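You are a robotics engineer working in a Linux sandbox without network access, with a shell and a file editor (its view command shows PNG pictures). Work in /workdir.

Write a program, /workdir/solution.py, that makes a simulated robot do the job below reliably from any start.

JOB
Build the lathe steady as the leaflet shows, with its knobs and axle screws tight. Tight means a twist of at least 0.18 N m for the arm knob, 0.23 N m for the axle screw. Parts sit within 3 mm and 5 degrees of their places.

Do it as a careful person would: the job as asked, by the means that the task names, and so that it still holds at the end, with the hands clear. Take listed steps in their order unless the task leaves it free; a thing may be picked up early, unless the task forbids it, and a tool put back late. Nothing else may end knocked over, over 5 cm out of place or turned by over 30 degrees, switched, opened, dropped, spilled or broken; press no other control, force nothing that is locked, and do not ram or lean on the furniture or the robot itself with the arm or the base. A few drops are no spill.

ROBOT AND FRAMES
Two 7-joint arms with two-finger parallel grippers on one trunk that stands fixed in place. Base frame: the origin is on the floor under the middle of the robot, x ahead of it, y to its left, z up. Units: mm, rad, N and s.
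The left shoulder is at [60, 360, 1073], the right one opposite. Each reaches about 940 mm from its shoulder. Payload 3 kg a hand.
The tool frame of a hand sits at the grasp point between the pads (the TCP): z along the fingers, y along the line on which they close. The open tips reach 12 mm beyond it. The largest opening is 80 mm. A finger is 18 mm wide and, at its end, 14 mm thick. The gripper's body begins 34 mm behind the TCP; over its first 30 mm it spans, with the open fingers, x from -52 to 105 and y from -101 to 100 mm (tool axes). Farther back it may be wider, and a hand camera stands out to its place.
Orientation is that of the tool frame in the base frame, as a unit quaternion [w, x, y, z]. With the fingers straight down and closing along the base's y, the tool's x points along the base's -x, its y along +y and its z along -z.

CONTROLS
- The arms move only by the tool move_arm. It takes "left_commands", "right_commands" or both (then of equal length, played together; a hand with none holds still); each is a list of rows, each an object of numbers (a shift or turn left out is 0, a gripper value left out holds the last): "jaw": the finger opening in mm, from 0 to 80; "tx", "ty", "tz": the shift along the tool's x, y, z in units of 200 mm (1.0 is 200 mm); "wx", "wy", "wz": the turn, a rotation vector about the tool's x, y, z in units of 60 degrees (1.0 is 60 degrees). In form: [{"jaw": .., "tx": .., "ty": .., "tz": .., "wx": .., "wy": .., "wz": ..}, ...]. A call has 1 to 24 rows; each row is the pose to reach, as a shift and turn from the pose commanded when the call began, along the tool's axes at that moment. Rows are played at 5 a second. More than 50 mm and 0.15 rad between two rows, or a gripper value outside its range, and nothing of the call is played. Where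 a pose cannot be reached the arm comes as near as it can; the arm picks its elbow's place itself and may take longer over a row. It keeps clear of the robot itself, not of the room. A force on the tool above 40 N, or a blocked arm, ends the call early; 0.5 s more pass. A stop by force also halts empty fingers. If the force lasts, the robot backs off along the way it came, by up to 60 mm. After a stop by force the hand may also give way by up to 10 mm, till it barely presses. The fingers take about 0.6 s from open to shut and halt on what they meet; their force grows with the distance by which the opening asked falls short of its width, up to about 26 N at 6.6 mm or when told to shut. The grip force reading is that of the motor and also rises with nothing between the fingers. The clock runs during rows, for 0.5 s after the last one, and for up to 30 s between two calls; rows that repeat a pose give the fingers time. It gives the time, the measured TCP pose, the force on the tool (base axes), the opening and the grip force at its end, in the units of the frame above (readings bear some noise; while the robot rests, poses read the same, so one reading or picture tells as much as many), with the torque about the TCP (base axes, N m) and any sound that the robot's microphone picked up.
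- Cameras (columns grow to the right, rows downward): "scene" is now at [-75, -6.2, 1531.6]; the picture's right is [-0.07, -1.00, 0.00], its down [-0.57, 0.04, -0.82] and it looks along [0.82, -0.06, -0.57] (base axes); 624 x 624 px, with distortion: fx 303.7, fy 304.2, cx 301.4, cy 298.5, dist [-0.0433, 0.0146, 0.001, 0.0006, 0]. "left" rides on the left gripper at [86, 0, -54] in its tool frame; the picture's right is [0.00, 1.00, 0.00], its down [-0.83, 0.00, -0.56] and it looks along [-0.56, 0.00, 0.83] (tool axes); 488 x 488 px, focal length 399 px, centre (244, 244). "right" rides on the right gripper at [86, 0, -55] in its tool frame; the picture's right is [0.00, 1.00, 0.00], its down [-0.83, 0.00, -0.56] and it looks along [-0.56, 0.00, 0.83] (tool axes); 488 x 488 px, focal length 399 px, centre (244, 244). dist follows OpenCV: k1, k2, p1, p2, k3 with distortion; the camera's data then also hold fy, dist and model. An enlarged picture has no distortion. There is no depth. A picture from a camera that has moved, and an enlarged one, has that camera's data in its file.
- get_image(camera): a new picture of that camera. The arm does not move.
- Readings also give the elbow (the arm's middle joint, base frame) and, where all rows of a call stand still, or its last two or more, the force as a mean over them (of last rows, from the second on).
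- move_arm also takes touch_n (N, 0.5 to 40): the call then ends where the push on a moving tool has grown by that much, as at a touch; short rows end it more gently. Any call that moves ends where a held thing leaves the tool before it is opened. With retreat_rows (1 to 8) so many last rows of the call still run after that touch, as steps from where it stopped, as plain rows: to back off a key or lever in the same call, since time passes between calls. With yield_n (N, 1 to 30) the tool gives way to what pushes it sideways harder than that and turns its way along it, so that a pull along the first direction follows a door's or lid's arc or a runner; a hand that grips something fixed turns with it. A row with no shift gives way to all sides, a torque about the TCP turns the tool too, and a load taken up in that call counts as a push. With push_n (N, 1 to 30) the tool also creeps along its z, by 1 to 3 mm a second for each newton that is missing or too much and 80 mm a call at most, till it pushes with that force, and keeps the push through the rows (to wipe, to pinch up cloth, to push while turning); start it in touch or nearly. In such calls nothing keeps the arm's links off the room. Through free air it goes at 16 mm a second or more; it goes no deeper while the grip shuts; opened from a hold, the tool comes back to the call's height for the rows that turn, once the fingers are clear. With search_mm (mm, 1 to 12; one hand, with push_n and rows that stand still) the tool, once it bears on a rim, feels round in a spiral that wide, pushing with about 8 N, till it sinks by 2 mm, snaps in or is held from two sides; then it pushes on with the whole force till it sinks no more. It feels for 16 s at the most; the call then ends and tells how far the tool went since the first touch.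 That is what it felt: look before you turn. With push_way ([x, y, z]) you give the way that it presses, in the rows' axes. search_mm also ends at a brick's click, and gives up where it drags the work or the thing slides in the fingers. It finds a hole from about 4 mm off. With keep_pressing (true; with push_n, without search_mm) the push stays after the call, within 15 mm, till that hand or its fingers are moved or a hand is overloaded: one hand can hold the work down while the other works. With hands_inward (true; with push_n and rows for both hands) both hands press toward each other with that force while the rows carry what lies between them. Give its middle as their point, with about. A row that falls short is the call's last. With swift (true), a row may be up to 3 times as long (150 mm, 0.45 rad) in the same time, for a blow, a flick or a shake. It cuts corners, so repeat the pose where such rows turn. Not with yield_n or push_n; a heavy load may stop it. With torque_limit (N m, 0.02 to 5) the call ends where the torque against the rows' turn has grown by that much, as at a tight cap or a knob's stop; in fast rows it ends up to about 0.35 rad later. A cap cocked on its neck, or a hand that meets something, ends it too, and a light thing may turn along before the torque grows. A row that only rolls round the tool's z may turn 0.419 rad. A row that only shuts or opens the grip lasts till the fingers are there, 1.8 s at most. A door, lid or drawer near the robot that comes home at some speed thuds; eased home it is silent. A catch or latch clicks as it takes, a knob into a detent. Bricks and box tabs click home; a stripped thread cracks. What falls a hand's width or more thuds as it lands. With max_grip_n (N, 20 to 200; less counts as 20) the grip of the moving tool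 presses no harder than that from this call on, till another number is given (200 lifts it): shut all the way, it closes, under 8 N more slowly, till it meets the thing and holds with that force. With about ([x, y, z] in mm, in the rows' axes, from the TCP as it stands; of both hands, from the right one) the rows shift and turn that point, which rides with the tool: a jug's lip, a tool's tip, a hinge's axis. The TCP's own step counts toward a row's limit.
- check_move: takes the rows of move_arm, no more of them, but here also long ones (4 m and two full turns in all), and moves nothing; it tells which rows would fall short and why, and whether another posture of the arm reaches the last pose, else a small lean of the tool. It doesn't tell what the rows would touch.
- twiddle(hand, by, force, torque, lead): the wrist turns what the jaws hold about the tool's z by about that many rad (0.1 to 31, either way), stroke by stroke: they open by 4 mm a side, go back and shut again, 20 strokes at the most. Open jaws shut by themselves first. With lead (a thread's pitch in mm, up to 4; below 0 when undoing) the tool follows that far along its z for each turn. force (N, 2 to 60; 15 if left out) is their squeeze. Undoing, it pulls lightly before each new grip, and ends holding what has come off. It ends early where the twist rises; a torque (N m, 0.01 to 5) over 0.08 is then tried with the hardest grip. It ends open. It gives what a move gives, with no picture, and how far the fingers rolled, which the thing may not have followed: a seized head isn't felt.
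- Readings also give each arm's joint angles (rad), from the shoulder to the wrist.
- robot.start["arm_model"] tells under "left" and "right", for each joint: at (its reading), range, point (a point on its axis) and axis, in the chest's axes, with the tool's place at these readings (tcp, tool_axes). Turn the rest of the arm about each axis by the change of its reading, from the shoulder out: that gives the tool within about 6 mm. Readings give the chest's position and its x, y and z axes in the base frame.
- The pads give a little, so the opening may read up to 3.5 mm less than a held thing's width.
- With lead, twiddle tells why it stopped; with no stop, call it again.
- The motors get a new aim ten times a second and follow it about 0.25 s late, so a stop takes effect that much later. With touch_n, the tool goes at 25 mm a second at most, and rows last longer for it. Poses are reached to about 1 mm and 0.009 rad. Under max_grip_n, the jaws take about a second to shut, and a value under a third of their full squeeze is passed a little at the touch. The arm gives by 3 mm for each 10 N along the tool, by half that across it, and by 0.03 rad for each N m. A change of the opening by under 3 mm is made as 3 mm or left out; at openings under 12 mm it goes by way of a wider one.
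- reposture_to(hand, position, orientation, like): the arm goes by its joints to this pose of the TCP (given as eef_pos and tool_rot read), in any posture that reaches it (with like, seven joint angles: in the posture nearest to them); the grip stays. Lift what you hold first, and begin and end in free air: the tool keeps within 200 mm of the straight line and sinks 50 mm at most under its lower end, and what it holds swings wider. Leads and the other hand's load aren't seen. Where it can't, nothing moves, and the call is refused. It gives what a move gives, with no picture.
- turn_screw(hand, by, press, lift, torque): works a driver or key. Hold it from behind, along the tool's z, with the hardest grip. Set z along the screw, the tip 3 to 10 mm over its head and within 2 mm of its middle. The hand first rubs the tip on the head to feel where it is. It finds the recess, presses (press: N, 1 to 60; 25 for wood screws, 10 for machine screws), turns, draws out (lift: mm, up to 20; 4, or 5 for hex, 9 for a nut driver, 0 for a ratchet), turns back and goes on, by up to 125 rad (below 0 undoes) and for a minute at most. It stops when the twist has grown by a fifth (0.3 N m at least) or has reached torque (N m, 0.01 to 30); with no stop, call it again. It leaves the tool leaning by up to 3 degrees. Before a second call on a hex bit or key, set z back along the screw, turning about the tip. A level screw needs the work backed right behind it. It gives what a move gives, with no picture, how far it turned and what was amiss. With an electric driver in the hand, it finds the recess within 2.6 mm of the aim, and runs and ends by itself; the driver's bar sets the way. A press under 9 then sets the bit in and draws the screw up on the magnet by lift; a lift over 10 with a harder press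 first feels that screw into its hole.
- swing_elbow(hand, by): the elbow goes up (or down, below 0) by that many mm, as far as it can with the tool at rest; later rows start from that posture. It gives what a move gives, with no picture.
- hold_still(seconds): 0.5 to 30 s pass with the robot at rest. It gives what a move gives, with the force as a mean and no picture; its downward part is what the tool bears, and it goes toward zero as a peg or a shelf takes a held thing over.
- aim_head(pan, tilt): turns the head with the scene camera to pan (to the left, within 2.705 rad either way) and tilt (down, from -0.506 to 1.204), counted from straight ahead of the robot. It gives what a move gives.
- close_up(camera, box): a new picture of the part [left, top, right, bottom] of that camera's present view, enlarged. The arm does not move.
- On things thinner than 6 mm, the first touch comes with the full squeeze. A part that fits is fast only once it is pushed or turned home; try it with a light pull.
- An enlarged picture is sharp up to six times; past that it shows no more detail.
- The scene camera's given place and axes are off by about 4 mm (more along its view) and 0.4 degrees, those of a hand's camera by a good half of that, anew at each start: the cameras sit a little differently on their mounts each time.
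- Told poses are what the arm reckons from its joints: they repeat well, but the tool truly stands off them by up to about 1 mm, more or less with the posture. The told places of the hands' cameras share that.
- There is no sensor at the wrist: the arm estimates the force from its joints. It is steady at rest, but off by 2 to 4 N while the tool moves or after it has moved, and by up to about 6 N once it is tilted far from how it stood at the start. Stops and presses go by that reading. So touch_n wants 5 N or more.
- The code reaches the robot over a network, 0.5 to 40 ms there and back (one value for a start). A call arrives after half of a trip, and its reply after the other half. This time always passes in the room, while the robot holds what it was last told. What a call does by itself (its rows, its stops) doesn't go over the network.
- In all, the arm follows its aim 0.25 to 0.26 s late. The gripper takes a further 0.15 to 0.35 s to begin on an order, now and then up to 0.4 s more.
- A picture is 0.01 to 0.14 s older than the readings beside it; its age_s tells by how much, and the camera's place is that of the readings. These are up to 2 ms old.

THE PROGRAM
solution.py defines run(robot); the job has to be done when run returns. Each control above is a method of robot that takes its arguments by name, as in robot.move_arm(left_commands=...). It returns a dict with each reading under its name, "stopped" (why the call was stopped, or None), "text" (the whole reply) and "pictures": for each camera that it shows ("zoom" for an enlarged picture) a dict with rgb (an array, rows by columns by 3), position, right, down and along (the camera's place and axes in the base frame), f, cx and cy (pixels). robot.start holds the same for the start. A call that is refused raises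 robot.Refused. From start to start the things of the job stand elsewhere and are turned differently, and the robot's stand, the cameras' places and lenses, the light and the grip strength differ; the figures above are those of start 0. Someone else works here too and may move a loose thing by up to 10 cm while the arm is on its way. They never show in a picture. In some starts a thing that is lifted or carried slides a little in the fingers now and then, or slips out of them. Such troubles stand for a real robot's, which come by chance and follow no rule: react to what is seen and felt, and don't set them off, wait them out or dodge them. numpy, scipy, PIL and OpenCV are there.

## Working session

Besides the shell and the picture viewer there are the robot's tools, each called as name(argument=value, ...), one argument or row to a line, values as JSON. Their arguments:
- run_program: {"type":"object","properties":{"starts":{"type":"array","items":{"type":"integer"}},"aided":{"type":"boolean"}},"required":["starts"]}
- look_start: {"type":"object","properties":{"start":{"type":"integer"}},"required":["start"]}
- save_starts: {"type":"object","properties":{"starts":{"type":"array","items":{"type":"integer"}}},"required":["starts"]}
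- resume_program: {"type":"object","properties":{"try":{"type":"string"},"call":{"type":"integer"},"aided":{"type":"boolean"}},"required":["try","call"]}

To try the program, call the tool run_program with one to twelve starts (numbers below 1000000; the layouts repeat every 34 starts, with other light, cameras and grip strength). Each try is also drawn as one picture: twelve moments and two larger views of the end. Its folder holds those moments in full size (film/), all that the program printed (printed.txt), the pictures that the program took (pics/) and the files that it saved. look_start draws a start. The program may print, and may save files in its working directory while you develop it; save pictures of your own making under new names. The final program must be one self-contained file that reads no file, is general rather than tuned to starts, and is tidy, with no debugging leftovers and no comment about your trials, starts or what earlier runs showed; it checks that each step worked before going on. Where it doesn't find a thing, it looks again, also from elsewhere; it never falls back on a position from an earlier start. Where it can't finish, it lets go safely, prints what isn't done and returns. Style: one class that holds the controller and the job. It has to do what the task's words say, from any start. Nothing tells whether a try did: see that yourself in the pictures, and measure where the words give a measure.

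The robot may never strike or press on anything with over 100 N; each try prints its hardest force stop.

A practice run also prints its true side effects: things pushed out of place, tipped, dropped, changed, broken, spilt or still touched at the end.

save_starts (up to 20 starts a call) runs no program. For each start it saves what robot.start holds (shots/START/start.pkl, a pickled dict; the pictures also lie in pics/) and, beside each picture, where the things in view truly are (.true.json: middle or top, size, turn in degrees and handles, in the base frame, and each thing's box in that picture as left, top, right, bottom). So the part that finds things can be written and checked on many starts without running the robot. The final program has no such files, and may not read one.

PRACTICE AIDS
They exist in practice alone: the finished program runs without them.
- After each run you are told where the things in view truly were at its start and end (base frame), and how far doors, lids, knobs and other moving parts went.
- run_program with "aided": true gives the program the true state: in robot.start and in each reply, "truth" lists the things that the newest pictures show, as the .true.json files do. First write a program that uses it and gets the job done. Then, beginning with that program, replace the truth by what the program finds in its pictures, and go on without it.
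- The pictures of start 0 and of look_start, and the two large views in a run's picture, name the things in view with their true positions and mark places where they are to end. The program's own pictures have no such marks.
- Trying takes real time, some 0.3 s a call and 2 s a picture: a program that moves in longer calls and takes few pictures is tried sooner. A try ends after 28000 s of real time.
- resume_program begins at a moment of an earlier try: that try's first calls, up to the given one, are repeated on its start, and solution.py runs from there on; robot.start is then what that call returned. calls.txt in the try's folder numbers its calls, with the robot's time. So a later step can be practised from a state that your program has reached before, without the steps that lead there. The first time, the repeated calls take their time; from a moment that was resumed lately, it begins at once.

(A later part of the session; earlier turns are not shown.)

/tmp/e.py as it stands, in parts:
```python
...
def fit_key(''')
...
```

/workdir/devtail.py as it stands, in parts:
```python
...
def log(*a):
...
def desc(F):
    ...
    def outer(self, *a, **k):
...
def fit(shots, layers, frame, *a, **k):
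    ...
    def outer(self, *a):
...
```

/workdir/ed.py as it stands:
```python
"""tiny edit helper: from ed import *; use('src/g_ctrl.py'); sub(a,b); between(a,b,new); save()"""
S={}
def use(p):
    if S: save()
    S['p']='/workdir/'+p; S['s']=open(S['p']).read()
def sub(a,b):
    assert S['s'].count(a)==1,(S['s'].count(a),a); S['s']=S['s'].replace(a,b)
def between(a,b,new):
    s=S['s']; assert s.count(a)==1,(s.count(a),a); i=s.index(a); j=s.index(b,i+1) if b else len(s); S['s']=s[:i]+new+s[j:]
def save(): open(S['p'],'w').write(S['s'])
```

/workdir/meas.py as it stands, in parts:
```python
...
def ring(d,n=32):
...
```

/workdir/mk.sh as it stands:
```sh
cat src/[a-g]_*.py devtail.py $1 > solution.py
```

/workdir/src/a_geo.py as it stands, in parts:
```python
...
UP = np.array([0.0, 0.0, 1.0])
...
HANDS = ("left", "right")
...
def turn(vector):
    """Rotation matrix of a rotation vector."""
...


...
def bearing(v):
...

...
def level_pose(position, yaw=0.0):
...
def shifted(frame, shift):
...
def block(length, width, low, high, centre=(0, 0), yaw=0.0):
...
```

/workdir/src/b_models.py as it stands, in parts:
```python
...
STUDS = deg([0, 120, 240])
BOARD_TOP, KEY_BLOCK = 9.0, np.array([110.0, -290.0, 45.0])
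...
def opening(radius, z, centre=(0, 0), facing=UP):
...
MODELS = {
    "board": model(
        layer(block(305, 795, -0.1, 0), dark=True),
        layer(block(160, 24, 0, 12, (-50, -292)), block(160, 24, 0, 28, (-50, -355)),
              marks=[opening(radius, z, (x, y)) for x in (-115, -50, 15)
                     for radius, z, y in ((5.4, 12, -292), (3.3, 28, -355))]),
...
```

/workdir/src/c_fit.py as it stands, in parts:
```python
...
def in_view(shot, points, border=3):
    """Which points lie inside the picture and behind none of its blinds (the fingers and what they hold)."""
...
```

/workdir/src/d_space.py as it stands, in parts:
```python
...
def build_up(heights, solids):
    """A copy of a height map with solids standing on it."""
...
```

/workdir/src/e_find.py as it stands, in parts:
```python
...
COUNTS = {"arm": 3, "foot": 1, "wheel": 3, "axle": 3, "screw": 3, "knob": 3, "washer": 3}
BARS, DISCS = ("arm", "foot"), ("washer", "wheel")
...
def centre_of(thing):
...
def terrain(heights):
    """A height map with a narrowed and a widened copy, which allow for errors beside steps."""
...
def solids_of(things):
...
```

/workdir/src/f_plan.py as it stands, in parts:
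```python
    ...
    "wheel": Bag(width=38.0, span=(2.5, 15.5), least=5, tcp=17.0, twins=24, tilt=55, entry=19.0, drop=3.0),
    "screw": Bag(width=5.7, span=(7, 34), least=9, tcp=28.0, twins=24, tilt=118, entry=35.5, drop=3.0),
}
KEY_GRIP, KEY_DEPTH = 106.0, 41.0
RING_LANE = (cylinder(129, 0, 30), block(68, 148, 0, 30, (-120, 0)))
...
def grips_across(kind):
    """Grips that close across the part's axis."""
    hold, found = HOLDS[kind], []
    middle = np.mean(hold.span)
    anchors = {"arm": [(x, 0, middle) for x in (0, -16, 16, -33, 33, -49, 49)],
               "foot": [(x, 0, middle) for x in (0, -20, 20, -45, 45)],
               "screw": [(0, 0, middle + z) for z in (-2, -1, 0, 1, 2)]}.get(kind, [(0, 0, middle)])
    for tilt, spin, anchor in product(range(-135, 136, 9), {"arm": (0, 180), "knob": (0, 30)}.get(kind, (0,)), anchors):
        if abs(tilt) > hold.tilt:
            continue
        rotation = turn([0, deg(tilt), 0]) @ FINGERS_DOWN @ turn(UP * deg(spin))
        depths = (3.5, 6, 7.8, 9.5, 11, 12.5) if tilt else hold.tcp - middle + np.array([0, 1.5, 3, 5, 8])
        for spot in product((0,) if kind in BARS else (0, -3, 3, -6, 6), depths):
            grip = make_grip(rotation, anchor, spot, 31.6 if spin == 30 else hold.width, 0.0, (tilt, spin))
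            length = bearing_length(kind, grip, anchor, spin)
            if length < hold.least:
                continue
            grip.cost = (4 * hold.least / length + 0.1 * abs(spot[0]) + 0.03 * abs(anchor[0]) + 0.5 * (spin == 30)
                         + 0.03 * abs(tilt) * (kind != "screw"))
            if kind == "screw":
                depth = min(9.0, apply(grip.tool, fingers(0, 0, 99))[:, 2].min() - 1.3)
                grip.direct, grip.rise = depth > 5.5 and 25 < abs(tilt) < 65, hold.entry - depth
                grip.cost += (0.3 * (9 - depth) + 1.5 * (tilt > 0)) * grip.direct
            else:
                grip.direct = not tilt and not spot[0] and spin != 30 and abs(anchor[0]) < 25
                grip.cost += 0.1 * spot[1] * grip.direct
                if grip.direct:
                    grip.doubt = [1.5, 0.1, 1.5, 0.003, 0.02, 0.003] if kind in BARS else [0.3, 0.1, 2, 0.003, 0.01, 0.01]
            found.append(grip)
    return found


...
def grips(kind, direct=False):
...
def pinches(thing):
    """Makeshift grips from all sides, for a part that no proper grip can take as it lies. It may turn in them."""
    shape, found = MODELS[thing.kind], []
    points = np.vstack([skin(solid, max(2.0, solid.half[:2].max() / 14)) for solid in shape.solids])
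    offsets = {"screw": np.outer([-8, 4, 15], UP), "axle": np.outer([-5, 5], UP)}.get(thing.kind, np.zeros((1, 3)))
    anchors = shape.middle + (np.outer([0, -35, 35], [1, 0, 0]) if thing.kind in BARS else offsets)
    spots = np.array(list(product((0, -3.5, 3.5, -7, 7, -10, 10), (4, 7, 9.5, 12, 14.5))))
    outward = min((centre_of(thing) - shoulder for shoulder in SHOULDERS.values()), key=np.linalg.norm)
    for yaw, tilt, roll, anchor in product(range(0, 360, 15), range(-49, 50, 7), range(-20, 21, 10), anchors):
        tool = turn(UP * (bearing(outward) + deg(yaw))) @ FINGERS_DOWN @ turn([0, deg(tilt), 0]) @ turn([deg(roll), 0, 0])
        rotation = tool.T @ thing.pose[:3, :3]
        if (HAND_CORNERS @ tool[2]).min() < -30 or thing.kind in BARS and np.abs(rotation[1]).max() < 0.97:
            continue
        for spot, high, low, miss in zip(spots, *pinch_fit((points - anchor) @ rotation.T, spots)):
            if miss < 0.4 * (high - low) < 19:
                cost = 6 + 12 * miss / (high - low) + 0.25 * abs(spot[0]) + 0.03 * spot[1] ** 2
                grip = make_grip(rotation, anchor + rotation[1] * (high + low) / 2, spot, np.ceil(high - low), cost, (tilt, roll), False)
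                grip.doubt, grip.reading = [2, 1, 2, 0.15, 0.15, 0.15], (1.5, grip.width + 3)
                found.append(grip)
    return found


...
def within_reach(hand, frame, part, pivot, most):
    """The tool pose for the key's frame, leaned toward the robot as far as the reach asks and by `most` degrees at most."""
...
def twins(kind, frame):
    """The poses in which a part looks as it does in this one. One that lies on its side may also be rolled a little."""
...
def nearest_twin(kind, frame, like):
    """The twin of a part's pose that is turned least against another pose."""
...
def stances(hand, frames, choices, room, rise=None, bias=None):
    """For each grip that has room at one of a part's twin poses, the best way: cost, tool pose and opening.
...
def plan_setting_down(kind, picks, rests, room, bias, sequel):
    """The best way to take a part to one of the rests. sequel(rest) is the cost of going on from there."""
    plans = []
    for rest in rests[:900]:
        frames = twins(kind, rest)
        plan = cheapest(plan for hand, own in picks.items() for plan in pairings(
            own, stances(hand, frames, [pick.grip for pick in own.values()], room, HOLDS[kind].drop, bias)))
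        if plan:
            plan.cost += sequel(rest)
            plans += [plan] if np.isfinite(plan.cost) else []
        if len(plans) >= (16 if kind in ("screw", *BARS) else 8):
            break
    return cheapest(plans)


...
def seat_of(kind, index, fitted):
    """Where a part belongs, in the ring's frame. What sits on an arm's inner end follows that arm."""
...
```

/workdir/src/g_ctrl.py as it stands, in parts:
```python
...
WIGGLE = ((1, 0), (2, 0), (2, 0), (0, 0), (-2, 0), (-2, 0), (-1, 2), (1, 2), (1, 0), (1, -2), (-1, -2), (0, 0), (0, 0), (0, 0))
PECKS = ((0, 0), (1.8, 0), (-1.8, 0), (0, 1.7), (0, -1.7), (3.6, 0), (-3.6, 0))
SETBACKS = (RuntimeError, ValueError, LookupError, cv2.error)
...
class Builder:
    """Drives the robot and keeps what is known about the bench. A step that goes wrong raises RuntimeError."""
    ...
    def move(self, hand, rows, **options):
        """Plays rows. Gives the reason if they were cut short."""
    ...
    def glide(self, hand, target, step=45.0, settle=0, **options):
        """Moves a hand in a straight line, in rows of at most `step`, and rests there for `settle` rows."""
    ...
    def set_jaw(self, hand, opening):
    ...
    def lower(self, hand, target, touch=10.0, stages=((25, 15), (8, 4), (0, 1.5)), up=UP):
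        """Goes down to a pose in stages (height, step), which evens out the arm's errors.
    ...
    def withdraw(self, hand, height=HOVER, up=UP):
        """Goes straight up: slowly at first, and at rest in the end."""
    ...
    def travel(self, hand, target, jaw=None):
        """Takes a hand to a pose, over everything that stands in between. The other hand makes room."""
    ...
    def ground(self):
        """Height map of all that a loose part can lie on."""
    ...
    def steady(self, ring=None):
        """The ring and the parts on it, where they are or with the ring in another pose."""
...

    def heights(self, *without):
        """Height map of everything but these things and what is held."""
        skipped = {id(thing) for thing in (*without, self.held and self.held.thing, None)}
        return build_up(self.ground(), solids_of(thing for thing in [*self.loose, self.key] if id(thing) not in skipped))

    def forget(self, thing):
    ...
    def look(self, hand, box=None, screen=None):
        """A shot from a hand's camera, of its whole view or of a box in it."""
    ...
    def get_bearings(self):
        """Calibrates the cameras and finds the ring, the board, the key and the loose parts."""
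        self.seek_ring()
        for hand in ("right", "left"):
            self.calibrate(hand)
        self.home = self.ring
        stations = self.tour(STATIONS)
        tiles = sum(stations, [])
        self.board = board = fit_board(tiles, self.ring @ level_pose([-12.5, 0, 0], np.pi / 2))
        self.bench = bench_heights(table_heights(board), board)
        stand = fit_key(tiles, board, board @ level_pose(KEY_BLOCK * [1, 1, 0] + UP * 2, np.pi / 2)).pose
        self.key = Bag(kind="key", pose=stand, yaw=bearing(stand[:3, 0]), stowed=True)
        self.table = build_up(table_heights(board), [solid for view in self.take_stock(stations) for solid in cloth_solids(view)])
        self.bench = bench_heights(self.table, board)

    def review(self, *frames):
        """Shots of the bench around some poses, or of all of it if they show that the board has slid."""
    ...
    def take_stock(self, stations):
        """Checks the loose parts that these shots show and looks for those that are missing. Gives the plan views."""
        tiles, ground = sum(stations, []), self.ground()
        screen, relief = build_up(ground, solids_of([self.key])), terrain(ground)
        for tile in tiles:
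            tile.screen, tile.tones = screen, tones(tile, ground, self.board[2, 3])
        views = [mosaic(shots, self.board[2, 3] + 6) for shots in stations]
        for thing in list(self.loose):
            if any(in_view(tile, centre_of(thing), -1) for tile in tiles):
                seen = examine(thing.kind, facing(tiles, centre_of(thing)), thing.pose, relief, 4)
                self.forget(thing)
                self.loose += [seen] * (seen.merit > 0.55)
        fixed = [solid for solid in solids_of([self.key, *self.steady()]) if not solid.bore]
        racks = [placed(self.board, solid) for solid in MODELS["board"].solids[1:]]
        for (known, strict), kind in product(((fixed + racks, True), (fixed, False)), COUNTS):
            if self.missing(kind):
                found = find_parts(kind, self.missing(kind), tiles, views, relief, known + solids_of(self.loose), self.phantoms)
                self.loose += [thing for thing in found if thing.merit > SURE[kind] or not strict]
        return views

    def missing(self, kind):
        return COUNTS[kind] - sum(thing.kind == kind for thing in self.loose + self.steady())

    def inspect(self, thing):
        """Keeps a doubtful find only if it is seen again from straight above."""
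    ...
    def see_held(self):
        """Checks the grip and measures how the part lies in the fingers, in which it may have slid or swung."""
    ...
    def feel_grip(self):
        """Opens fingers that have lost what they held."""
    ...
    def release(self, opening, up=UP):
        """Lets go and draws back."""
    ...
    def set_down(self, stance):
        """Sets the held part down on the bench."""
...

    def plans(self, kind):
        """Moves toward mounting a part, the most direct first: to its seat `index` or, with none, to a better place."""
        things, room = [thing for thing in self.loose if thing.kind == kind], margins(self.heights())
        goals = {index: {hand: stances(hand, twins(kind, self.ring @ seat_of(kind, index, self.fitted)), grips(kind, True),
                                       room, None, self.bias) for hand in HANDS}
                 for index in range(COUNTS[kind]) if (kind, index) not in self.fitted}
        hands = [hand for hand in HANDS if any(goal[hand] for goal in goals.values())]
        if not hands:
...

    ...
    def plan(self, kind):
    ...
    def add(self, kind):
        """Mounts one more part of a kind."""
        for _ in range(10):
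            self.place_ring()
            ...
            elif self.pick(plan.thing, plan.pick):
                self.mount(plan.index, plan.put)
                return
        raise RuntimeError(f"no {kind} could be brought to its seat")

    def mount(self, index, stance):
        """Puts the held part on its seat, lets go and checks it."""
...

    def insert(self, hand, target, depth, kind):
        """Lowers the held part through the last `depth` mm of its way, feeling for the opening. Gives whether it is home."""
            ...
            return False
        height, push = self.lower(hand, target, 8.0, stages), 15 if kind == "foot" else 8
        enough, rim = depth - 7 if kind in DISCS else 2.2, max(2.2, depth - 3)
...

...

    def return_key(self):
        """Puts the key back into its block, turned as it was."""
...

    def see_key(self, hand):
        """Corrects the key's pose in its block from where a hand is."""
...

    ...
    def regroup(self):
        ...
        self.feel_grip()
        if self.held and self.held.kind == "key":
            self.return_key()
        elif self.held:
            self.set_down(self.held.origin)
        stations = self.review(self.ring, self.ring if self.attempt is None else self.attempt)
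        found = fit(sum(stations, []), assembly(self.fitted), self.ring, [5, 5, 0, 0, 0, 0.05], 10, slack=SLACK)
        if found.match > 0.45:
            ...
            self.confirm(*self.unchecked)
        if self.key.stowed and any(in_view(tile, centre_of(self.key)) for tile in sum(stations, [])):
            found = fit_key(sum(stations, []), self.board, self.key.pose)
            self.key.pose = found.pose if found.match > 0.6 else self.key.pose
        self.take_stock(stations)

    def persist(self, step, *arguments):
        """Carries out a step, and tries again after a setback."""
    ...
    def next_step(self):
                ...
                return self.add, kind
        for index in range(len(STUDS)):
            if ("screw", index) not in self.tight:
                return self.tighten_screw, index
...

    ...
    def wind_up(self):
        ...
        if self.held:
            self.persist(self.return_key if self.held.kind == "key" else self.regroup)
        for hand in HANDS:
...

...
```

View /workdir/pics/m.png

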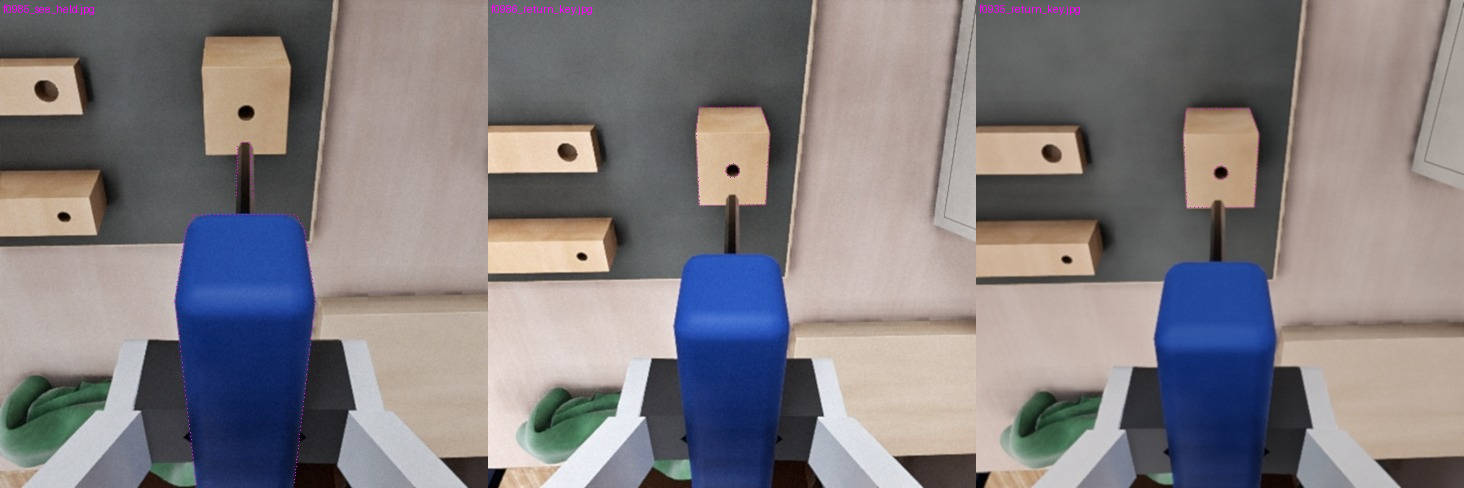

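```bash
cd /workdir && cat >> /tmp/e.py <<'EOF'
use('src/f_plan.py')
sub('''    "screw": Bag(width=5.7, span=(7, 34), least=9, tcp=28.0, twins=24, tilt=118, entry=35.5, drop=3.0),
''','''    "screw": Bag(width=5.7, span=(7, 34), least=9, tcp=28.0, twins=24, tilt=118, entry=35.5, drop=3.0),
    "key": Bag(width=5.7, span=(48, 75), least=9, tcp=62.0, twins=2, tilt=100, entry=KEY_DEPTH, drop=3.0),
''')
sub('''KEY_GRIP, KEY_DEPTH = 106.0, 41.0''','''KEY_GRIP = 106.0''')
sub('''               "screw": [(0, 0, middle + z) for z in (-2, -1, 0, 1, 2)]}.get(kind, [(0, 0, middle)])
    for tilt, spin, anchor in product(range(-135, 136, 9), {"arm": (0, 180), "knob": (0, 30)}.get(kind, (0,)), anchors):
''','''               "screw": [(0, 0, middle + z) for z in (-2, -1, 0, 1, 2)],
               "key": [(0, 0, middle + z) for z in (0, 3, 6)]}.get(kind, [(0, 0, middle)])
    spins = {"arm": (0, 180), "knob": (0, 30), "key": (90,)}.get(kind, (0,))
    for tilt, spin, anchor in product(range(-135, 136, 9), spins, anchors):
''')
sub('''abs(tilt) * (kind != "screw"))''','''abs(tilt) * (kind not in PINS))''')
sub('''(tilt > 0)) * grip.direct
            else:''','''(tilt > 0)) * grip.direct
            elif kind == "key":
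                grip.direct, grip.rise = 25 < abs(tilt) < 73, 2.0
            else:''')
sub('''    offsets = {"screw": np.outer([-8, 4, 15], UP), "axle": np.outer([-5, 5], UP)}.get(thing.kind, np.zeros((1, 3)))
''','''    offsets = {"screw": np.outer([-8, 4, 15], UP), "axle": np.outer([-5, 5], UP),
               "key": np.array([[-25, 0, 46], [25, 0, 46], [0, 0, 10]])}.get(thing.kind, np.zeros((1, 3)))
''')
sub('''16 if kind in ("screw", *BARS) else 8''','''16 if kind in PINS + BARS else 8''')
save()
use('src/g_ctrl.py')
sub('''    def heights(self, *without):''','''    def stowed(self):
        return [self.key] if self.key and self.key.stowed else []

    def heights(self, *without):''')
sub('''        skipped = {id(thing) for thing in (*without, self.held and self.held.thing, None)}
        return build_up(self.ground(), solids_of(thing for thing in [*self.loose, self.key] if id(thing) not in skipped))
''','''        skipped = {id(thing) for thing in (*without, self.held and self.held.thing)}
        return build_up(self.ground(), solids_of(thing for thing in self.loose + self.stowed() if id(thing) not in skipped))
''')
sub('''        stand = fit_key(tiles, board, board @ level_pose(KEY_BLOCK * [1, 1, 0] + UP * 2, np.pi / 2)).pose
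''','''        stand = fit_key(tiles, board, key_stand(board, bearing(board[:3, 1]))).pose
''')
sub('''        tiles, ground = sum(stations, []), self.ground()
        screen, relief = build_up(ground, solids_of([self.key])), terrain(ground)
''','''        tiles, ground = sum(stations, []), self.ground()
        if any(in_view(tile, centre_of(self.key)) for tile in tiles):
            found = fit_key(tiles, self.board, self.key.pose)
            if found.match > 0.6:
                self.key.pose, self.key.stowed = found.pose, True
        screen, relief = build_up(ground, solids_of(self.stowed())), terrain(ground)
''')
sub('''solids_of([self.key, *self.steady()]) if not''','''solids_of(self.stowed() + self.steady()) if not''')
sub('''for thing in self.loose + self.steady())

    def inspect''','''for thing in self.loose + self.stowed() + self.steady())

    def inspect''')
sub('''        if self.key.stowed and any(in_view(tile, centre_of(self.key)) for tile in sum(stations, [])):
            found = fit_key(sum(stations, []), self.board, self.key.pose)
            self.key.pose = found.pose if found.match > 0.6 else self.key.pose
''','')
sub('''        if self.held and self.held.kind == "key":
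            self.return_key()
        elif self.held:
            self.set_down(self.held.origin)
        stations = self.review(self.ring, self.ring if self.attempt is None else self.attempt)
''','''        if self.held and self.held.thing is self.key:
            self.return_key()
        elif self.held:
            self.set_down(self.held.origin)
        places = [self.ring, self.attempt, None if self.key.stowed else self.key.pose]
        stations = self.review(*[frame for frame in places if frame is not None])
''')
sub('''self.return_key if self.held.kind == "key" else self.regroup''','''self.return_key if self.held.thing is self.key else self.regroup''')
sub('''        for index in range(len(STUDS)):
            if ("screw", index) not in self.tight:''','''        if not self.held and not self.key.stowed:
            return self.add, "key"
        for index in range(len(STUDS)):
            if ("screw", index) not in self.tight:''')
sub('''    def plans(self, kind):''','''    def free_seats(self, kind):
        if kind == "key":
            return {0: key_stand(self.board, self.key.yaw)}
        return {index: self.ring @ seat_of(kind, index, self.fitted)
                for index in range(COUNTS[kind]) if (kind, index) not in self.fitted}

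    def plans(self, kind):''')
between('''        goals = {index: {hand: stances(''','''        hands = [hand for hand in HANDS if any(goal''','''        goals = {index: {hand: stances(hand, twins(kind, seat), grips(kind, True), room, None, self.bias) for hand in HANDS}
                 for index, seat in self.free_seats(kind).items()}
''')
sub('''        """Mounts one more part of a kind."""''','''        """Mounts one more part of a kind, or stands a key that has fallen in its block."""''')
sub('''                self.mount(plan.index, plan.put)
                return
''','''                return self.return_key(plan.put) if kind == "key" else self.mount(plan.index, plan.put)
''')
between('''    def insert(self, hand, target, depth, kind):''','''        height, push = self.lower(hand, target, 8.0''','''    def peck(self, hand, target, depth, spacing, up=UP):
        """Tries one spot after another till a held pin goes into its hole, which is `depth` mm deep. Gives whether it did."""
        stages = ((depth + 14, 12), (depth + 3, 4), (max(depth - 10, -0.5), 1.5), (-0.5, 3))[:3 + (depth > 10)]
        for offset in PECKS:
            aim = shifted(target, turn(UP * bearing(target[:3, 0])) @ [*offset, 0] * spacing)
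            if self.lower(hand, aim, 6.0, stages[any(offset):], up) < depth - 4:
                return True
            self.glide(hand, shifted(self.tool(hand), up * 10), 5)
        return False

    def insert(self, hand, target, depth, kind):
        """Lowers the held part through the last `depth` mm of its way, feeling for the opening. Gives whether it is home."""
        if kind == "screw":
            return self.peck(hand, target, depth, 1.8)
        stages = ((depth + 14, 12), (depth + 3, 4), (-0.5, 1.5))
''')
sub('''PECKS = ((0, 0), (1.8, 0), (-1.8, 0), (0, 1.7), (0, -1.7), (3.6, 0), (-3.6, 0))''','''PECKS = ((0, 0), (1, 0), (-1, 0), (0, 1), (0, -1), (2, 0), (-2, 0))''')
between('''    def return_key(self):''','''    def see_key(self''','''    def return_key(self, stance=None):
        """Puts the key back into its block, turned as it was. One that has fallen is brought there by a planned stance."""
        held, self.attempt = self.held, stance and stance.tool
        hand, stand = held.hand, key_stand(self.board, self.key.yaw)
        if stance:
            stand = nearest_twin("key", stand, stance.tool @ stance.grip.part)

        def aim(frame):
            tool = within_reach(hand, shifted(frame, UP * 2), held.part, KEY_DEPTH - 2, 2.5)
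            return tool, (tool @ held.part)[:3, 2]

        for _ in range(4):
            tool, up = aim(stand)
            self.travel(hand, shifted(tool, up * 75))
            self.see_held()
            board = fit([self.look(hand)], MODELS["board"].layers[2:], self.board, [1, 1, 0, 0, 0, 0], 2).pose
            tool, up = aim(key_stand(board, bearing(stand[:3, 0])))
            if self.peck(hand, tool, KEY_DEPTH - 2, 1.1, up) and (self.tool(hand) - tool)[:3, 3] @ up > 8:
                self.move(hand, [{}] * 12, push_n=8, push_way=(-up @ tool[:3, :3]).tolist())
            height = (self.tool(hand) - tool)[:3, 3] @ up
            if height < 12:
                self.forget(held.thing)
                self.key.pose, self.key.yaw, self.key.stowed = stand, bearing(stand[:3, 0]), True
                self.release(45, -tool[:3, 2])
                self.see_key(hand)
                return
            self.withdraw(hand, 62 - min(height, 45), up)
        raise RuntimeError("the key would not go into its block")

''')
save()
EOF
PYTHONPATH=. python3 /tmp/e.py && ./mk.sh && grep -h -A3 "fit seat_in" runs/031_start*/log.txt | grep -c TOUCH; for s in 37 39 42 44; do sed -n '/>add screw/,/>take_key/p' runs/031_start$s/log.txt | grep -A9 ">mount" | grep -E "lower|insert" | cut -c1-100; done; cat mock.py | head -110
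```

```text
0
 717 1366.0    lower right off [ 0.17 -0.16  0.05] rot 0.3 F [0.1, 0.3, 5.3] str 610
 717 1366.0   <insert True 
 797 1517.2    lower right off [0.51 0.09 0.12] rot 0.2 F [0.6, -0.7, -0.5] str 614
 797 1517.2   <insert True 
 874 1657.5    lower right off [-0.18  0.41 -0.59] rot 0.2 F [1.0, 1.1, 0.0] str 650
 874 1657.5   <insert True 
 657 1252.5    lower right off [ 0.01 -0.06 -0.04] rot 0.2 F [-1.8, -2.6, 4.4] str 585
 657 1252.5   <insert True 
 736 1393.8    lower right off [-0.41 -0.   -0.3 ] rot 0.3 F [-3.6, -1.6, 0.7] str 622
 736 1393.8   <insert True 
 844 1594.9    lower right off [-0.25  0.02 -0.05] rot 0.5 F [-0.5, -0.2, 4.5] str 570
 844 1594.9   <insert True 
 695 1348.0    lower right off [-0.97  0.45 -0.27] rot 0.5 F [-0.3, 3.0, -0.9] str 588
 695 1348.0   <insert True 
 773 1487.3    lower right off [ 0.07 -0.57 -0.46] rot 0.4 F [-0.4, 0.1, 0.3] str 619
 773 1487.3   <insert True 
 849 1624.6    lower right off [0.28 0.02 0.81] rot 0.3 F [-0.8, 0.3, 2.8] str 654
 849 1624.6   <insert True 
 680 1308.1    lower right off [ 0.59  0.09 -0.09] rot 0.3 F [2.4, 2.9, 0.8] str 619
 680 1308.1   <insert True 
 745 1434.5    lower right off [ 0.01  0.02 -0.13] rot 0.2 F [0.2, -2.3, 0.6] str 606
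 745 1434.5   <insert True 
 861 1647.6    lower right off [-0.4  -0.77 -1.06] rot 0.5 F [-1.4, -2.2, -0.2] str 569
 861 1647.6   <insert True 
"""offline mock: python3 mock.py N [tail]"""
import sys,os,glob,pickle
N=sys.argv[1]; os.makedirs(f'/tmp/mock{N}',exist_ok=True); os.chdir(f'/tmp/mock{N}'); os.system('rm -f *.jpg *.pkl')
for f in sorted(glob.glob('/workdir/src/[a-g]_*.py'))+['/workdir/devtail.py']+sys.argv[2:]: exec(compile(open(f).read(),f,'exec'))
def bench_of(B): return bench_heights(table_heights(B),B)
M0=pose([86,0,-54.5],np.array([[0,1,0],[-.8274,0,-.5616],[-.5616,0,.8274]]).T)
COL=dict(board=[(108,116,116),(228,205,180),(228,205,180)],ring=[(238,222,205),(135,98,85),(190,190,190)],arm=[(232,165,135)],foot=[(228,200,140)],washer=[(240,240,240)],knob=[(190,160,80),(45,45,50)],axle=[(200,170,70)],wheel=[(235,130,65)],screw=[(15,15,15)],key=[(30,30,30),(60,110,200)])
def pad_edges(shot,mount): return []
class Robot:
    class Refused(Exception): pass
    def __init__(s,S):
        s.board=S.board; s.ring=S.ring; s.key=S.key; s.things=[*S.things,S.key]; s.t=0; s.rng=np.random.default_rng(0)
        s.T={'left':tool_pose([585,112,1073],0),'right':tool_pose([526,-287,994],0)}; s.jaw={h:80. for h in HANDS}; s.held={h:None for h in HANDS}; s.on={}
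        s.bench=bench_of(s.board); s.start=s.reply(); s.start['pictures']={h:s.render(h) for h in HANDS}
    def reply(s,stopped=None,**k):
        r=dict(t=s.t,stopped=stopped,text='',**k)
        for h in HANDS:
            r[h+'_eef_pos']=s.T[h][:3,3].round(1).tolist(); r[h+'_tool_rot']=np.roll(Rotation.from_matrix(s.T[h][:3,:3]).as_quat(),1).round(4).tolist()
            r[h+'_gripper_width']=s.jaw[h]; r[h+'_joint angles']=[0]*6+[float(posture(h,s.T[h])[2])]; r[h+'_wrist_force']=[0,0,0]
        return r
    def render(s,h,box=None):
        box=box or [0,0,488,488]; k=488/(box[2]-box[0]); assert 0<=box[0]<box[2]<=488 and 0<=box[1]<box[3]<=488,box
        c=Bag(frame=s.T[h]@M0,f=399*k*2,centre=(244-np.array(box[:2]))*k*2-.5); im=np.full((976,976,3),(226,216,214),np.uint8); items=[]
        for t in [Bag(kind='board',pose=s.board),s.ring,*s.things]:
            for part,col in zip(MODELS[t.kind].layers,COL[t.kind]):
                for so in part.solids:
                    P=apply(t.pose,so.cloud); items.append((P[:,2].max()-(14 if t.kind=='ring' and so.half[0]<5 else 0),P,col))
                    if t.kind=='ring' and so.half[0]<5: Q=P.copy(); Q[:,2]=np.maximum(Q[:,2],Q[:,2].max()-6); items.append((P[:,2].max(),Q,col))
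                top=max(i[0] for i in items[-len(part.solids):])
                for P,n in part.marks:
                    P=apply(t.pose,P)
                    if (c.frame[:3,3]-P[0])@(t.pose[:3,:3]@n)>0: items.append((top+.01,P,COL['board'][0] if t.kind=='ring' else (40,35,30)))
        for b in finger_blocks(s.jaw[h]-1): items.append((1e4,apply(s.T[h],b.cloud),(128,128,128)))
        for _,P,col in sorted(items,key=lambda i:i[0]):
            if ((P-c.frame[:3,3])@c.frame[:3,2]).min()<5:
                if P[:,2].max()>s.board[2,3]+1: continue
                G=np.stack(np.meshgrid(np.linspace(0,1,41),np.linspace(0,1,41)),-1).reshape(-1,2); P=P[0]+G[:,:1]*(P[1]-P[0])+G[:,1:]*(P[3]-P[0]); P=P[((P-c.frame[:3,3])@c.frame[:3,2])>30]
                if not len(P): continue
            u=project(c,P)
            if np.abs(u).max()>2900:
                H=u[hull(u)].astype(np.float32); a,u=cv2.intersectConvexConvex(H,np.float32([[-50,-50],[1030,-50],[1030,1030],[-50,1030]]))
                if u is None: continue
                u=u[:,0]
            paint(im,u,col)
        im=cv2.resize(im,(488,488),interpolation=cv2.INTER_AREA); im=np.clip(im+s.rng.normal(0,1.5,im.shape),0,255).astype(np.uint8); F=c.frame
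        return dict(rgb=im,position=F[:3,3],right=F[:3,0],down=F[:3,1],along=F[:3,2],f=399*k,cx=(244-box[0])*k,cy=(244-box[1])*k)
    def get_image(s,camera): return s.reply(pictures={camera:s.render(camera)})
    def close_up(s,camera,box): return s.reply(pictures={'zoom':s.render(camera,box)})
    def reposture_to(s,hand,position,orientation,like): s.T[hand]=pose(position,Rotation.from_quat(np.roll(orientation,-1)).as_matrix()); return s.reply()
    def swing_elbow(s,hand,by): return s.reply()
    def twiddle(s,hand,**k): s.t+=15; s.drop(hand); s.jaw[hand]=35.; return s.reply('the twist at the wrist rose to the torque asked for')
    def turn_screw(s,hand,**k):
        tip=s.key.pose[:3,3]; t=min([t for t in s.things if t.kind=='screw'],key=lambda t:np.linalg.norm(apply(t.pose,UP*42)-tip)); log('MOCK tip',tip-apply(t.pose,UP*42))
        d=min(2.,t.pose[2,3]-s.ring.pose[2,3]-18.5); t.pose=shifted(t.pose,-UP*d); s.on[id(t)]=(t,inverse(s.ring.pose)@t.pose); s.t+=55
        return s.reply('the twist has grown' if d<2 else None,turned=d*6.28)
    def seats(s,kind): return [s.ring.pose@seat_of(kind,i,{}) for i in range(COUNTS[kind])]
    def drop(s,h):
        if not s.held[h]: return
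        t=s.held[h][0]; s.held[h]=None
        if t.kind in('ring','key'): log('MOCK drop',t.kind,desc(t.pose)); return
        for F in s.seats(t.kind):
            e=(t.pose-F)[:3,3]
            if np.hypot(*e[:2])<3 and e[2]<HOLDS[t.kind].entry:
                if t.kind!='knob' and e[2]>4: log('MOCK seat',t.kind,e,'tilt %.1f'%np.degrees(tilt_of(t.pose)))
                t.pose=shifted(nearest_twin(t.kind,F,t.pose) if t.kind!='knob' else level_pose(F[:3,3],bearing(t.pose[:3,0])),UP*(max(0,e[2]) if t.kind=='knob' else np.clip(e[2],0,THREAD_START.get(t.kind,0)))); s.on[id(t)]=(t,inverse(s.ring.pose)@t.pose); return
        F=t.pose; t.pose=lowered(t.kind,levelled(t.kind,F),terrain(s.bench)); log('MOCK rest',t.kind,'fall %.1f'%(F-t.pose)[2,3],'tilt %.1f'%np.degrees(tilt_of(F)))
    def move_arm(s,left_commands=None,right_commands=None,**k):
        h,rows=('left',left_commands) if left_commands else ('right',right_commands); assert 0<len(rows)<=24
        import json; json.dumps([rows,k]); A=last=s.T[h]; frames=[]
        for r in rows:
            F=A@pose([200*r.get(a,0) for a in ROW_KEYS[:3]],turn([deg(60)*r.get(a,0) for a in ROW_KEYS[3:]])); D=inverse(last)@F; w=turn_vector(D[:3,:3])
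            if np.linalg.norm(D[:3,3])>50 or np.linalg.norm(w)>(.419 if np.hypot(*w[:2])<1e-6 else .15) or not 0<=r.get('jaw',0)<=80: raise s.Refused('row too long %s %s'%(D[:3,3],w))
            frames.append(F); last=F
        busy=[x[0] for x in s.held.values() if x]; busy+=[u for u,_ in s.on.values()] if any(b is s.ring for b in busy) else []; H=build_up(s.bench,solids_of([t for t in [s.ring,*s.things] if not any(t is b for b in busy)])); hit=0; stop=None
        for r,F in zip(rows,frames):
            s.t+=.2; st,bend,q,tw=posture(h,F)
            if st>719.4 or tw>2.5 and bend>.45 or abs(q-posture(h,s.T[h])[2])>3 or abs(q-ROLL_MIDDLE)>ROLL_RANGE: log('MOCK UNREACHABLE',tdesc(F),st,q,tw)
            step=(F-s.T[h])[:3,3]; s.T[h]=F
            if s.jaw[h]==0 and abs(step[2])<.3 and 0<np.linalg.norm(step)<5:
                for t in s.things:
                    if headroom(build_up(np.zeros(MAP_SIZE,np.float32),solids_of([t])),F,fingers(0,0))<-1: t.pose=shifted(t.pose,step*[1,1,0]); t.pose=lowered(t.kind,t.pose,terrain(s.bench)); log('MOCK pushed',t.kind,centre_of(t))
                continue
            if s.held[h]:
                t,G=s.held[h]; t.pose=F@G
                if t.kind=='ring':
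                    for u,Q in s.on.values(): u.pose=t.pose@Q
                if t.kind=='knob' and 'torque_limit' in k and t.pose[2,3]<s.ring.pose[2,3]+39.05: stop='the torque grew'; break
            if r.get('jaw',1)>0 and 'jaw' in r: s.drop(h); s.jaw[h]=r['jaw']
            elif 'jaw' in r and s.jaw[h]==0: pass
            elif 'jaw' in r and not s.held[h]:
                w=s.jaw[h]/2; s.jaw[h]=0.
                for t in [*s.things,s.ring]:
                    P=apply(inverse(F)@t.pose,np.vstack([skin(q,1.5) for q in MODELS[t.kind].solids])); P=P[(np.abs(P[:,0])<8.4)&(P[:,2]<11.5)&(P[:,2]>-6)&(np.abs(P[:,1])<w)]
                    if len(P) and np.ptp(P[:,1])>2:
                        G=inverse(F)@t.pose
                        if t.kind!='ring': G[1,3]-=(P[:,1].max()+P[:,1].min())/2
                        s.held[h]=(t,G); s.jaw[h]=(58 if t.kind=='ring' else round(np.ptp(P[:,1]),1))-1; s.on.pop(id(t),0); break
                continue
            if r.get('jaw',1)==0: continue
            m=headroom(H,F,np.vstack([HAND,fingers(s.jaw[h]+2,s.jaw[h]+2)]))
            if m<-.3 and not s.held[h] and r.get('jaw',0): continue
            hit=min(hit,m)
        if hit<-.3: log('MOCK COLLISION %.1f'%hit,tdesc(s.T[h]))
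        s.t+=.5; return s.reply(stop)
run(Robot(pickle.load(open(f'/workdir/gen/{N}.pkl','rb'))))
```

```bash
cd /workdir && cat > /tmp/e.py <<'EOF'
from ed import *
use('src/g_ctrl.py')
sub('''(max(depth - 10, -0.5), 1.5), (-0.5, 3))[:3 + (depth > 10)]''','''(max(depth - 10, 0), 1.5), (-0.5, 3))''')
save()
EOF
PYTHONPATH=. python3 /tmp/e.py; cat > tails/keydrop.py <<'EOF'

def build(self):
    self.persist(self.get_bearings)
    self.place_ring = lambda: None
    rng = np.random.default_rng(int(abs(self.robot.start['left_eef_pos'][0]) * 10 + abs(self.ring[0, 3]) * 100))
    def fetch():
        if self.held and self.held.thing is self.key: self.return_key()
        elif not self.key.stowed: self.add('key')
    for trial in range(3):
        self.persist(self.take_key)
        if trial == 0:
            self.persist(self.return_key); self.persist(self.take_key)
        way = [[0, 0, 0], [-rng.uniform(0, 60), rng.uniform(60, 130), 0], [-rng.uniform(100, 180), rng.uniform(200, 330), 25]][trial]
        self.glide('right', shifted(self.tool('right'), np.array(way) + [-rng.uniform(2, 6), rng.uniform(-3, 3), 0]), settle=1)
        log('DROP', trial); self.set_jaw('right', 45); self.unsure = True
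        self.feel_grip()
        self.persist(fetch)
        log('RESULT stowed', self.key.stowed, desc(self.key.pose))
Builder.build = build
EOF
./mk.sh tails/keydrop.py; cat > /tmp/mk.py <<'EOF'
EOF
sed -i "s/if t.kind in('ring','key'): log/if t.kind=='key' and np.hypot(*(t.pose-key_stand(s.board,0))[:2,3])<2: t.pose=key_stand(s.board,bearing(t.pose[:3,0])); log('MOCK key home'); return\n        if t.kind=='key' and tilt_of(t.pose)<.5: t.pose=centred('key',centre_of(t),attitudes('key',[86],30)[s.rng.integers(12)])\n        if t.kind=='ring': log/" mock.py; (OMP_NUM_THREADS=1 timeout 500 python3 mock.py 1005 /workdir/tails/keydrop.py; sed -n '/DROP/,$p' /tmp/mock1005/log.txt | grep -v -E "^ +[0-9]+ +[0-9.]+ +(arm|foot|wheel|axle|screw|knob|washer)( \[|$)" | cut -c1-260 | head -70)
```

```text
Traceback (most recent call last):
  File "/workdir/mock.py", line 107, in <module>
    run(Robot(pickle.load(open(f'/workdir/gen/{N}.pkl','rb'))))
    ~~~^^^^^^^^^^^^^^^^^^^^^^^^^^^^^^^^^^^^^^^^^^^^^^^^^^^^^^^^
  File "/workdir/devtail.py", line 133, in run
    try: _run(robot)
         ~~~~^^^^^^^
  File "/workdir/src/g_ctrl.py", line 1094, in run
    stage()
    ~~~~~^^
  File "/workdir/tails/keydrop.py", line 10, in build
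    self.persist(self.take_key)
    ~~~~~~~~~~~~^^^^^^^^^^^^^^^
  File "/workdir/devtail.py", line 128, in persist
    pickle.dump(state, open('state%04d.pkl' % DEV.calls, 'wb'))
    ~~~~~~~~~~~^^^^^^^^^^^^^^^^^^^^^^^^^^^^^^^^^^^^^^^^^^^^^^^^
AttributeError: Can't get local object 'build.<locals>.<lambda>'
```

```bash
cd /workdir && sed -i "s/    self.place_ring = lambda: None/    Builder.place_ring = lambda self: None/" tails/keydrop.py && ./mk.sh tails/keydrop.py; (OMP_NUM_THREADS=1 timeout 500 python3 mock.py 1005 /workdir/tails/keydrop.py; sed -n '/DROP/,$p' /tmp/mock1005/log.txt | grep -v -E "^ +[0-9]+ +[0-9.]+ +(arm|foot|wheel|axle|screw|knob|washer)( \[|$)" | cut -c1-260 | head -70)
```

```text
Setback: 'key'Traceback (most recent call last):
  File "/workdir/mock.py", line 107, in <module>
    run(Robot(pickle.load(open(f'/workdir/gen/{N}.pkl','rb'))))
    ~~~^^^^^^^^^^^^^^^^^^^^^^^^^^^^^^^^^^^^^^^^^^^^^^^^^^^^^^^^
  File "/workdir/devtail.py", line 133, in run
    try: _run(robot)
         ~~~~^^^^^^^
  File "/workdir/src/g_ctrl.py", line 1094, in run
    stage()
    ~~~~~^^
  File "/workdir/tails/keydrop.py", line 12, in build
    self.persist(self.return_key); self.persist(self.take_key)
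    ~~~~~~~~~~~~^^^^^^^^^^^^^^^^^
  File "/workdir/devtail.py", line 125, in persist
    r = _persist(self, step, *a)
  File "/workdir/src/g_ctrl.py", line 1038, in persist
    return step(*arguments)
  File "/workdir/devtail.py", line 33, in outer
    try: r = inner(self, *a, **k)
             ~~~~~^^^^^^^^^^^^^^^
  File "/workdir/src/g_ctrl.py", line 909, in return_key
    hand, stand = held.hand, key_stand(self.board, self.key.yaw)
                  ^^^^^^^^^
AttributeError: 'NoneType' object has no attribute 'hand'
```

```bash
cd /workdir && grep -A14 '!!' /tmp/mock1005/log.txt | head -24
```

```text
  64   87.0  !! return_key KeyError('key') Traceback (most recent call last):
  File "/workdir/devtail.py", line 33, in outer
    try: r = inner(self, *a, **k)
             ~~~~~^^^^^^^^^^^^^^^
  File "/workdir/src/g_ctrl.py", line 929, in return_key
    self.release(45, -tool[:3, 2])
    ~~~~~~~~~~~~^^^^^^^^^^^^^^^^^^
  File "/workdir/src/g_ctrl.py", line 432, in release
    self.set_jaw(hand, opening)
    ~~~~~~~~~~~~^^^^^^^^^^^^^^^
  File "/workdir/devtail.py", line 65, in set_jaw
    _jaw(self, hand, opening)
    ~~~~^^^^^^^^^^^^^^^^^^^^^
  File "/workdir/src/g_ctrl.py", line 74, in set_jaw
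    if not self.move(hand, [{"jaw": float(opening)}] * 2):
--
  80  112.6  !! return_key AttributeError("'NoneType' object has no attribute 'hand'") Traceback (most recent call last):
  File "/workdir/devtail.py", line 33, in outer
    try: r = inner(self, *a, **k)
             ~~~~~^^^^^^^^^^^^^^^
  File "/workdir/src/g_ctrl.py", line 909, in return_key
    hand, stand = held.hand, key_stand(self.board, self.key.yaw)
                  ^^^^^^^^^
AttributeError: 'NoneType' object has no attribute 'hand'
```

```bash
cd /workdir && cat > /tmp/e.py <<'EOF'
from ed import *
use('src/g_ctrl.py')
sub('''self.persist(self.return_key if self.held.thing is self.key else self.regroup)''','''self.persist(self.regroup)''')
save()
EOF
PYTHONPATH=. python3 /tmp/e.py; sed -i "s/for i in range(COUNTS\[kind\])\]$/for i in range(COUNTS[kind]) if kind!='key']/" mock.py; ./mk.sh tails/keydrop.py; (OMP_NUM_THREADS=1 timeout 500 python3 mock.py 1005 /workdir/tails/keydrop.py; sed -n '/DROP/,$p' /tmp/mock1005/log.txt | grep -v -E "^ +[0-9]+ +[0-9.]+ +(arm|foot|wheel|axle|screw|knob|washer)( \[|$)" | cut -c1-290 | head -70)
```

```text
Setback: the key is not in its blockTraceback (most recent call last):
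  File "/workdir/mock.py", line 107, in <module>
    run(Robot(pickle.load(open(f'/workdir/gen/{N}.pkl','rb'))))
    ~~~^^^^^^^^^^^^^^^^^^^^^^^^^^^^^^^^^^^^^^^^^^^^^^^^^^^^^^^^
  File "/workdir/devtail.py", line 133, in run
    try: _run(robot)
         ~~~~^^^^^^^
  File "/workdir/src/g_ctrl.py", line 1094, in run
    stage()
    ~~~~~^^
  File "/workdir/tails/keydrop.py", line 12, in build
    self.persist(self.return_key); self.persist(self.take_key)
    ~~~~~~~~~~~~^^^^^^^^^^^^^^^^^
  File "/workdir/devtail.py", line 125, in persist
    r = _persist(self, step, *a)
  File "/workdir/src/g_ctrl.py", line 1038, in persist
    return step(*arguments)
  File "/workdir/devtail.py", line 33, in outer
    try: r = inner(self, *a, **k)
             ~~~~~^^^^^^^^^^^^^^^
  File "/workdir/src/g_ctrl.py", line 909, in return_key
    hand, stand = held.hand, key_stand(self.board, self.key.yaw)
                  ^^^^^^^^^
AttributeError: 'NoneType' object has no attribute 'hand'
```

```bash
cd /workdir && sed -n '/take_key/,$p' /tmp/mock1005/log.txt | grep -v fit_key | cut -c1-200 | head -14;  grep fit_key /tmp/mock1005/log.txt | awk '{print $1, $NF}' | sort -k1,1n -k2,2r | awk '!s[$1]++'; ls /tmp/mock1005/*.jpg | tail -5
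```

```text
  49   62.4 >take_key
  55   75.7  lower right off [-0.09 -0.03  0.03] rot 0.0 F [0, 0, 0] str 709
  56   76.6  shut 19.9
  57   78.9 >return_key
  59   80.0  fit see_held d [-4.62 -0.76  0.99] r [ 0.5 -1.9 -0.3] match 0.40/188 of 35 40 32 37 36 28 29 23 32 3 24 27 37 3 5 22 30 3 5 16 24 3 7
  60   80.0  fit return_key d [0.03 0.05 0.  ] r [-0. -0. -0.] match 0.97/87
  64   87.0  lower right off [ 0.06 -0.01 -0.53] rot 0.0 F [0, 0, 0] str 711
  64   87.0  MOCK rest key fall 11.2 tilt 86.0
  67   90.0  !! return_key RuntimeError('the key is not in its block') 
  67   90.0 >regroup
  87  115.6  fit fit_board d [ 0.03 -0.06  0.  ] r [-0.  0. -0.] match 0.94/1924
  87  115.6  fit regroup d [ 0.04 -0.06 -0.  ] r [ 0.  0. -0.] match 0.99/2663
  87  115.6  stock: ring [761.1 -67.1 749.7] tilt0.0>-62 yaw-90.1 key [ 870.7 -344.7  751.7] tilt0.0>0 yaw89.9 missing {}
  87  115.6      arm [650 229 756] t0 m0.99; [701 270 756] t0 m0.99; [688 390 747] t0 m0.98;
/tmp/mock1005/f0059_see_held.jpg
/tmp/mock1005/f0060_return_key.jpg
```

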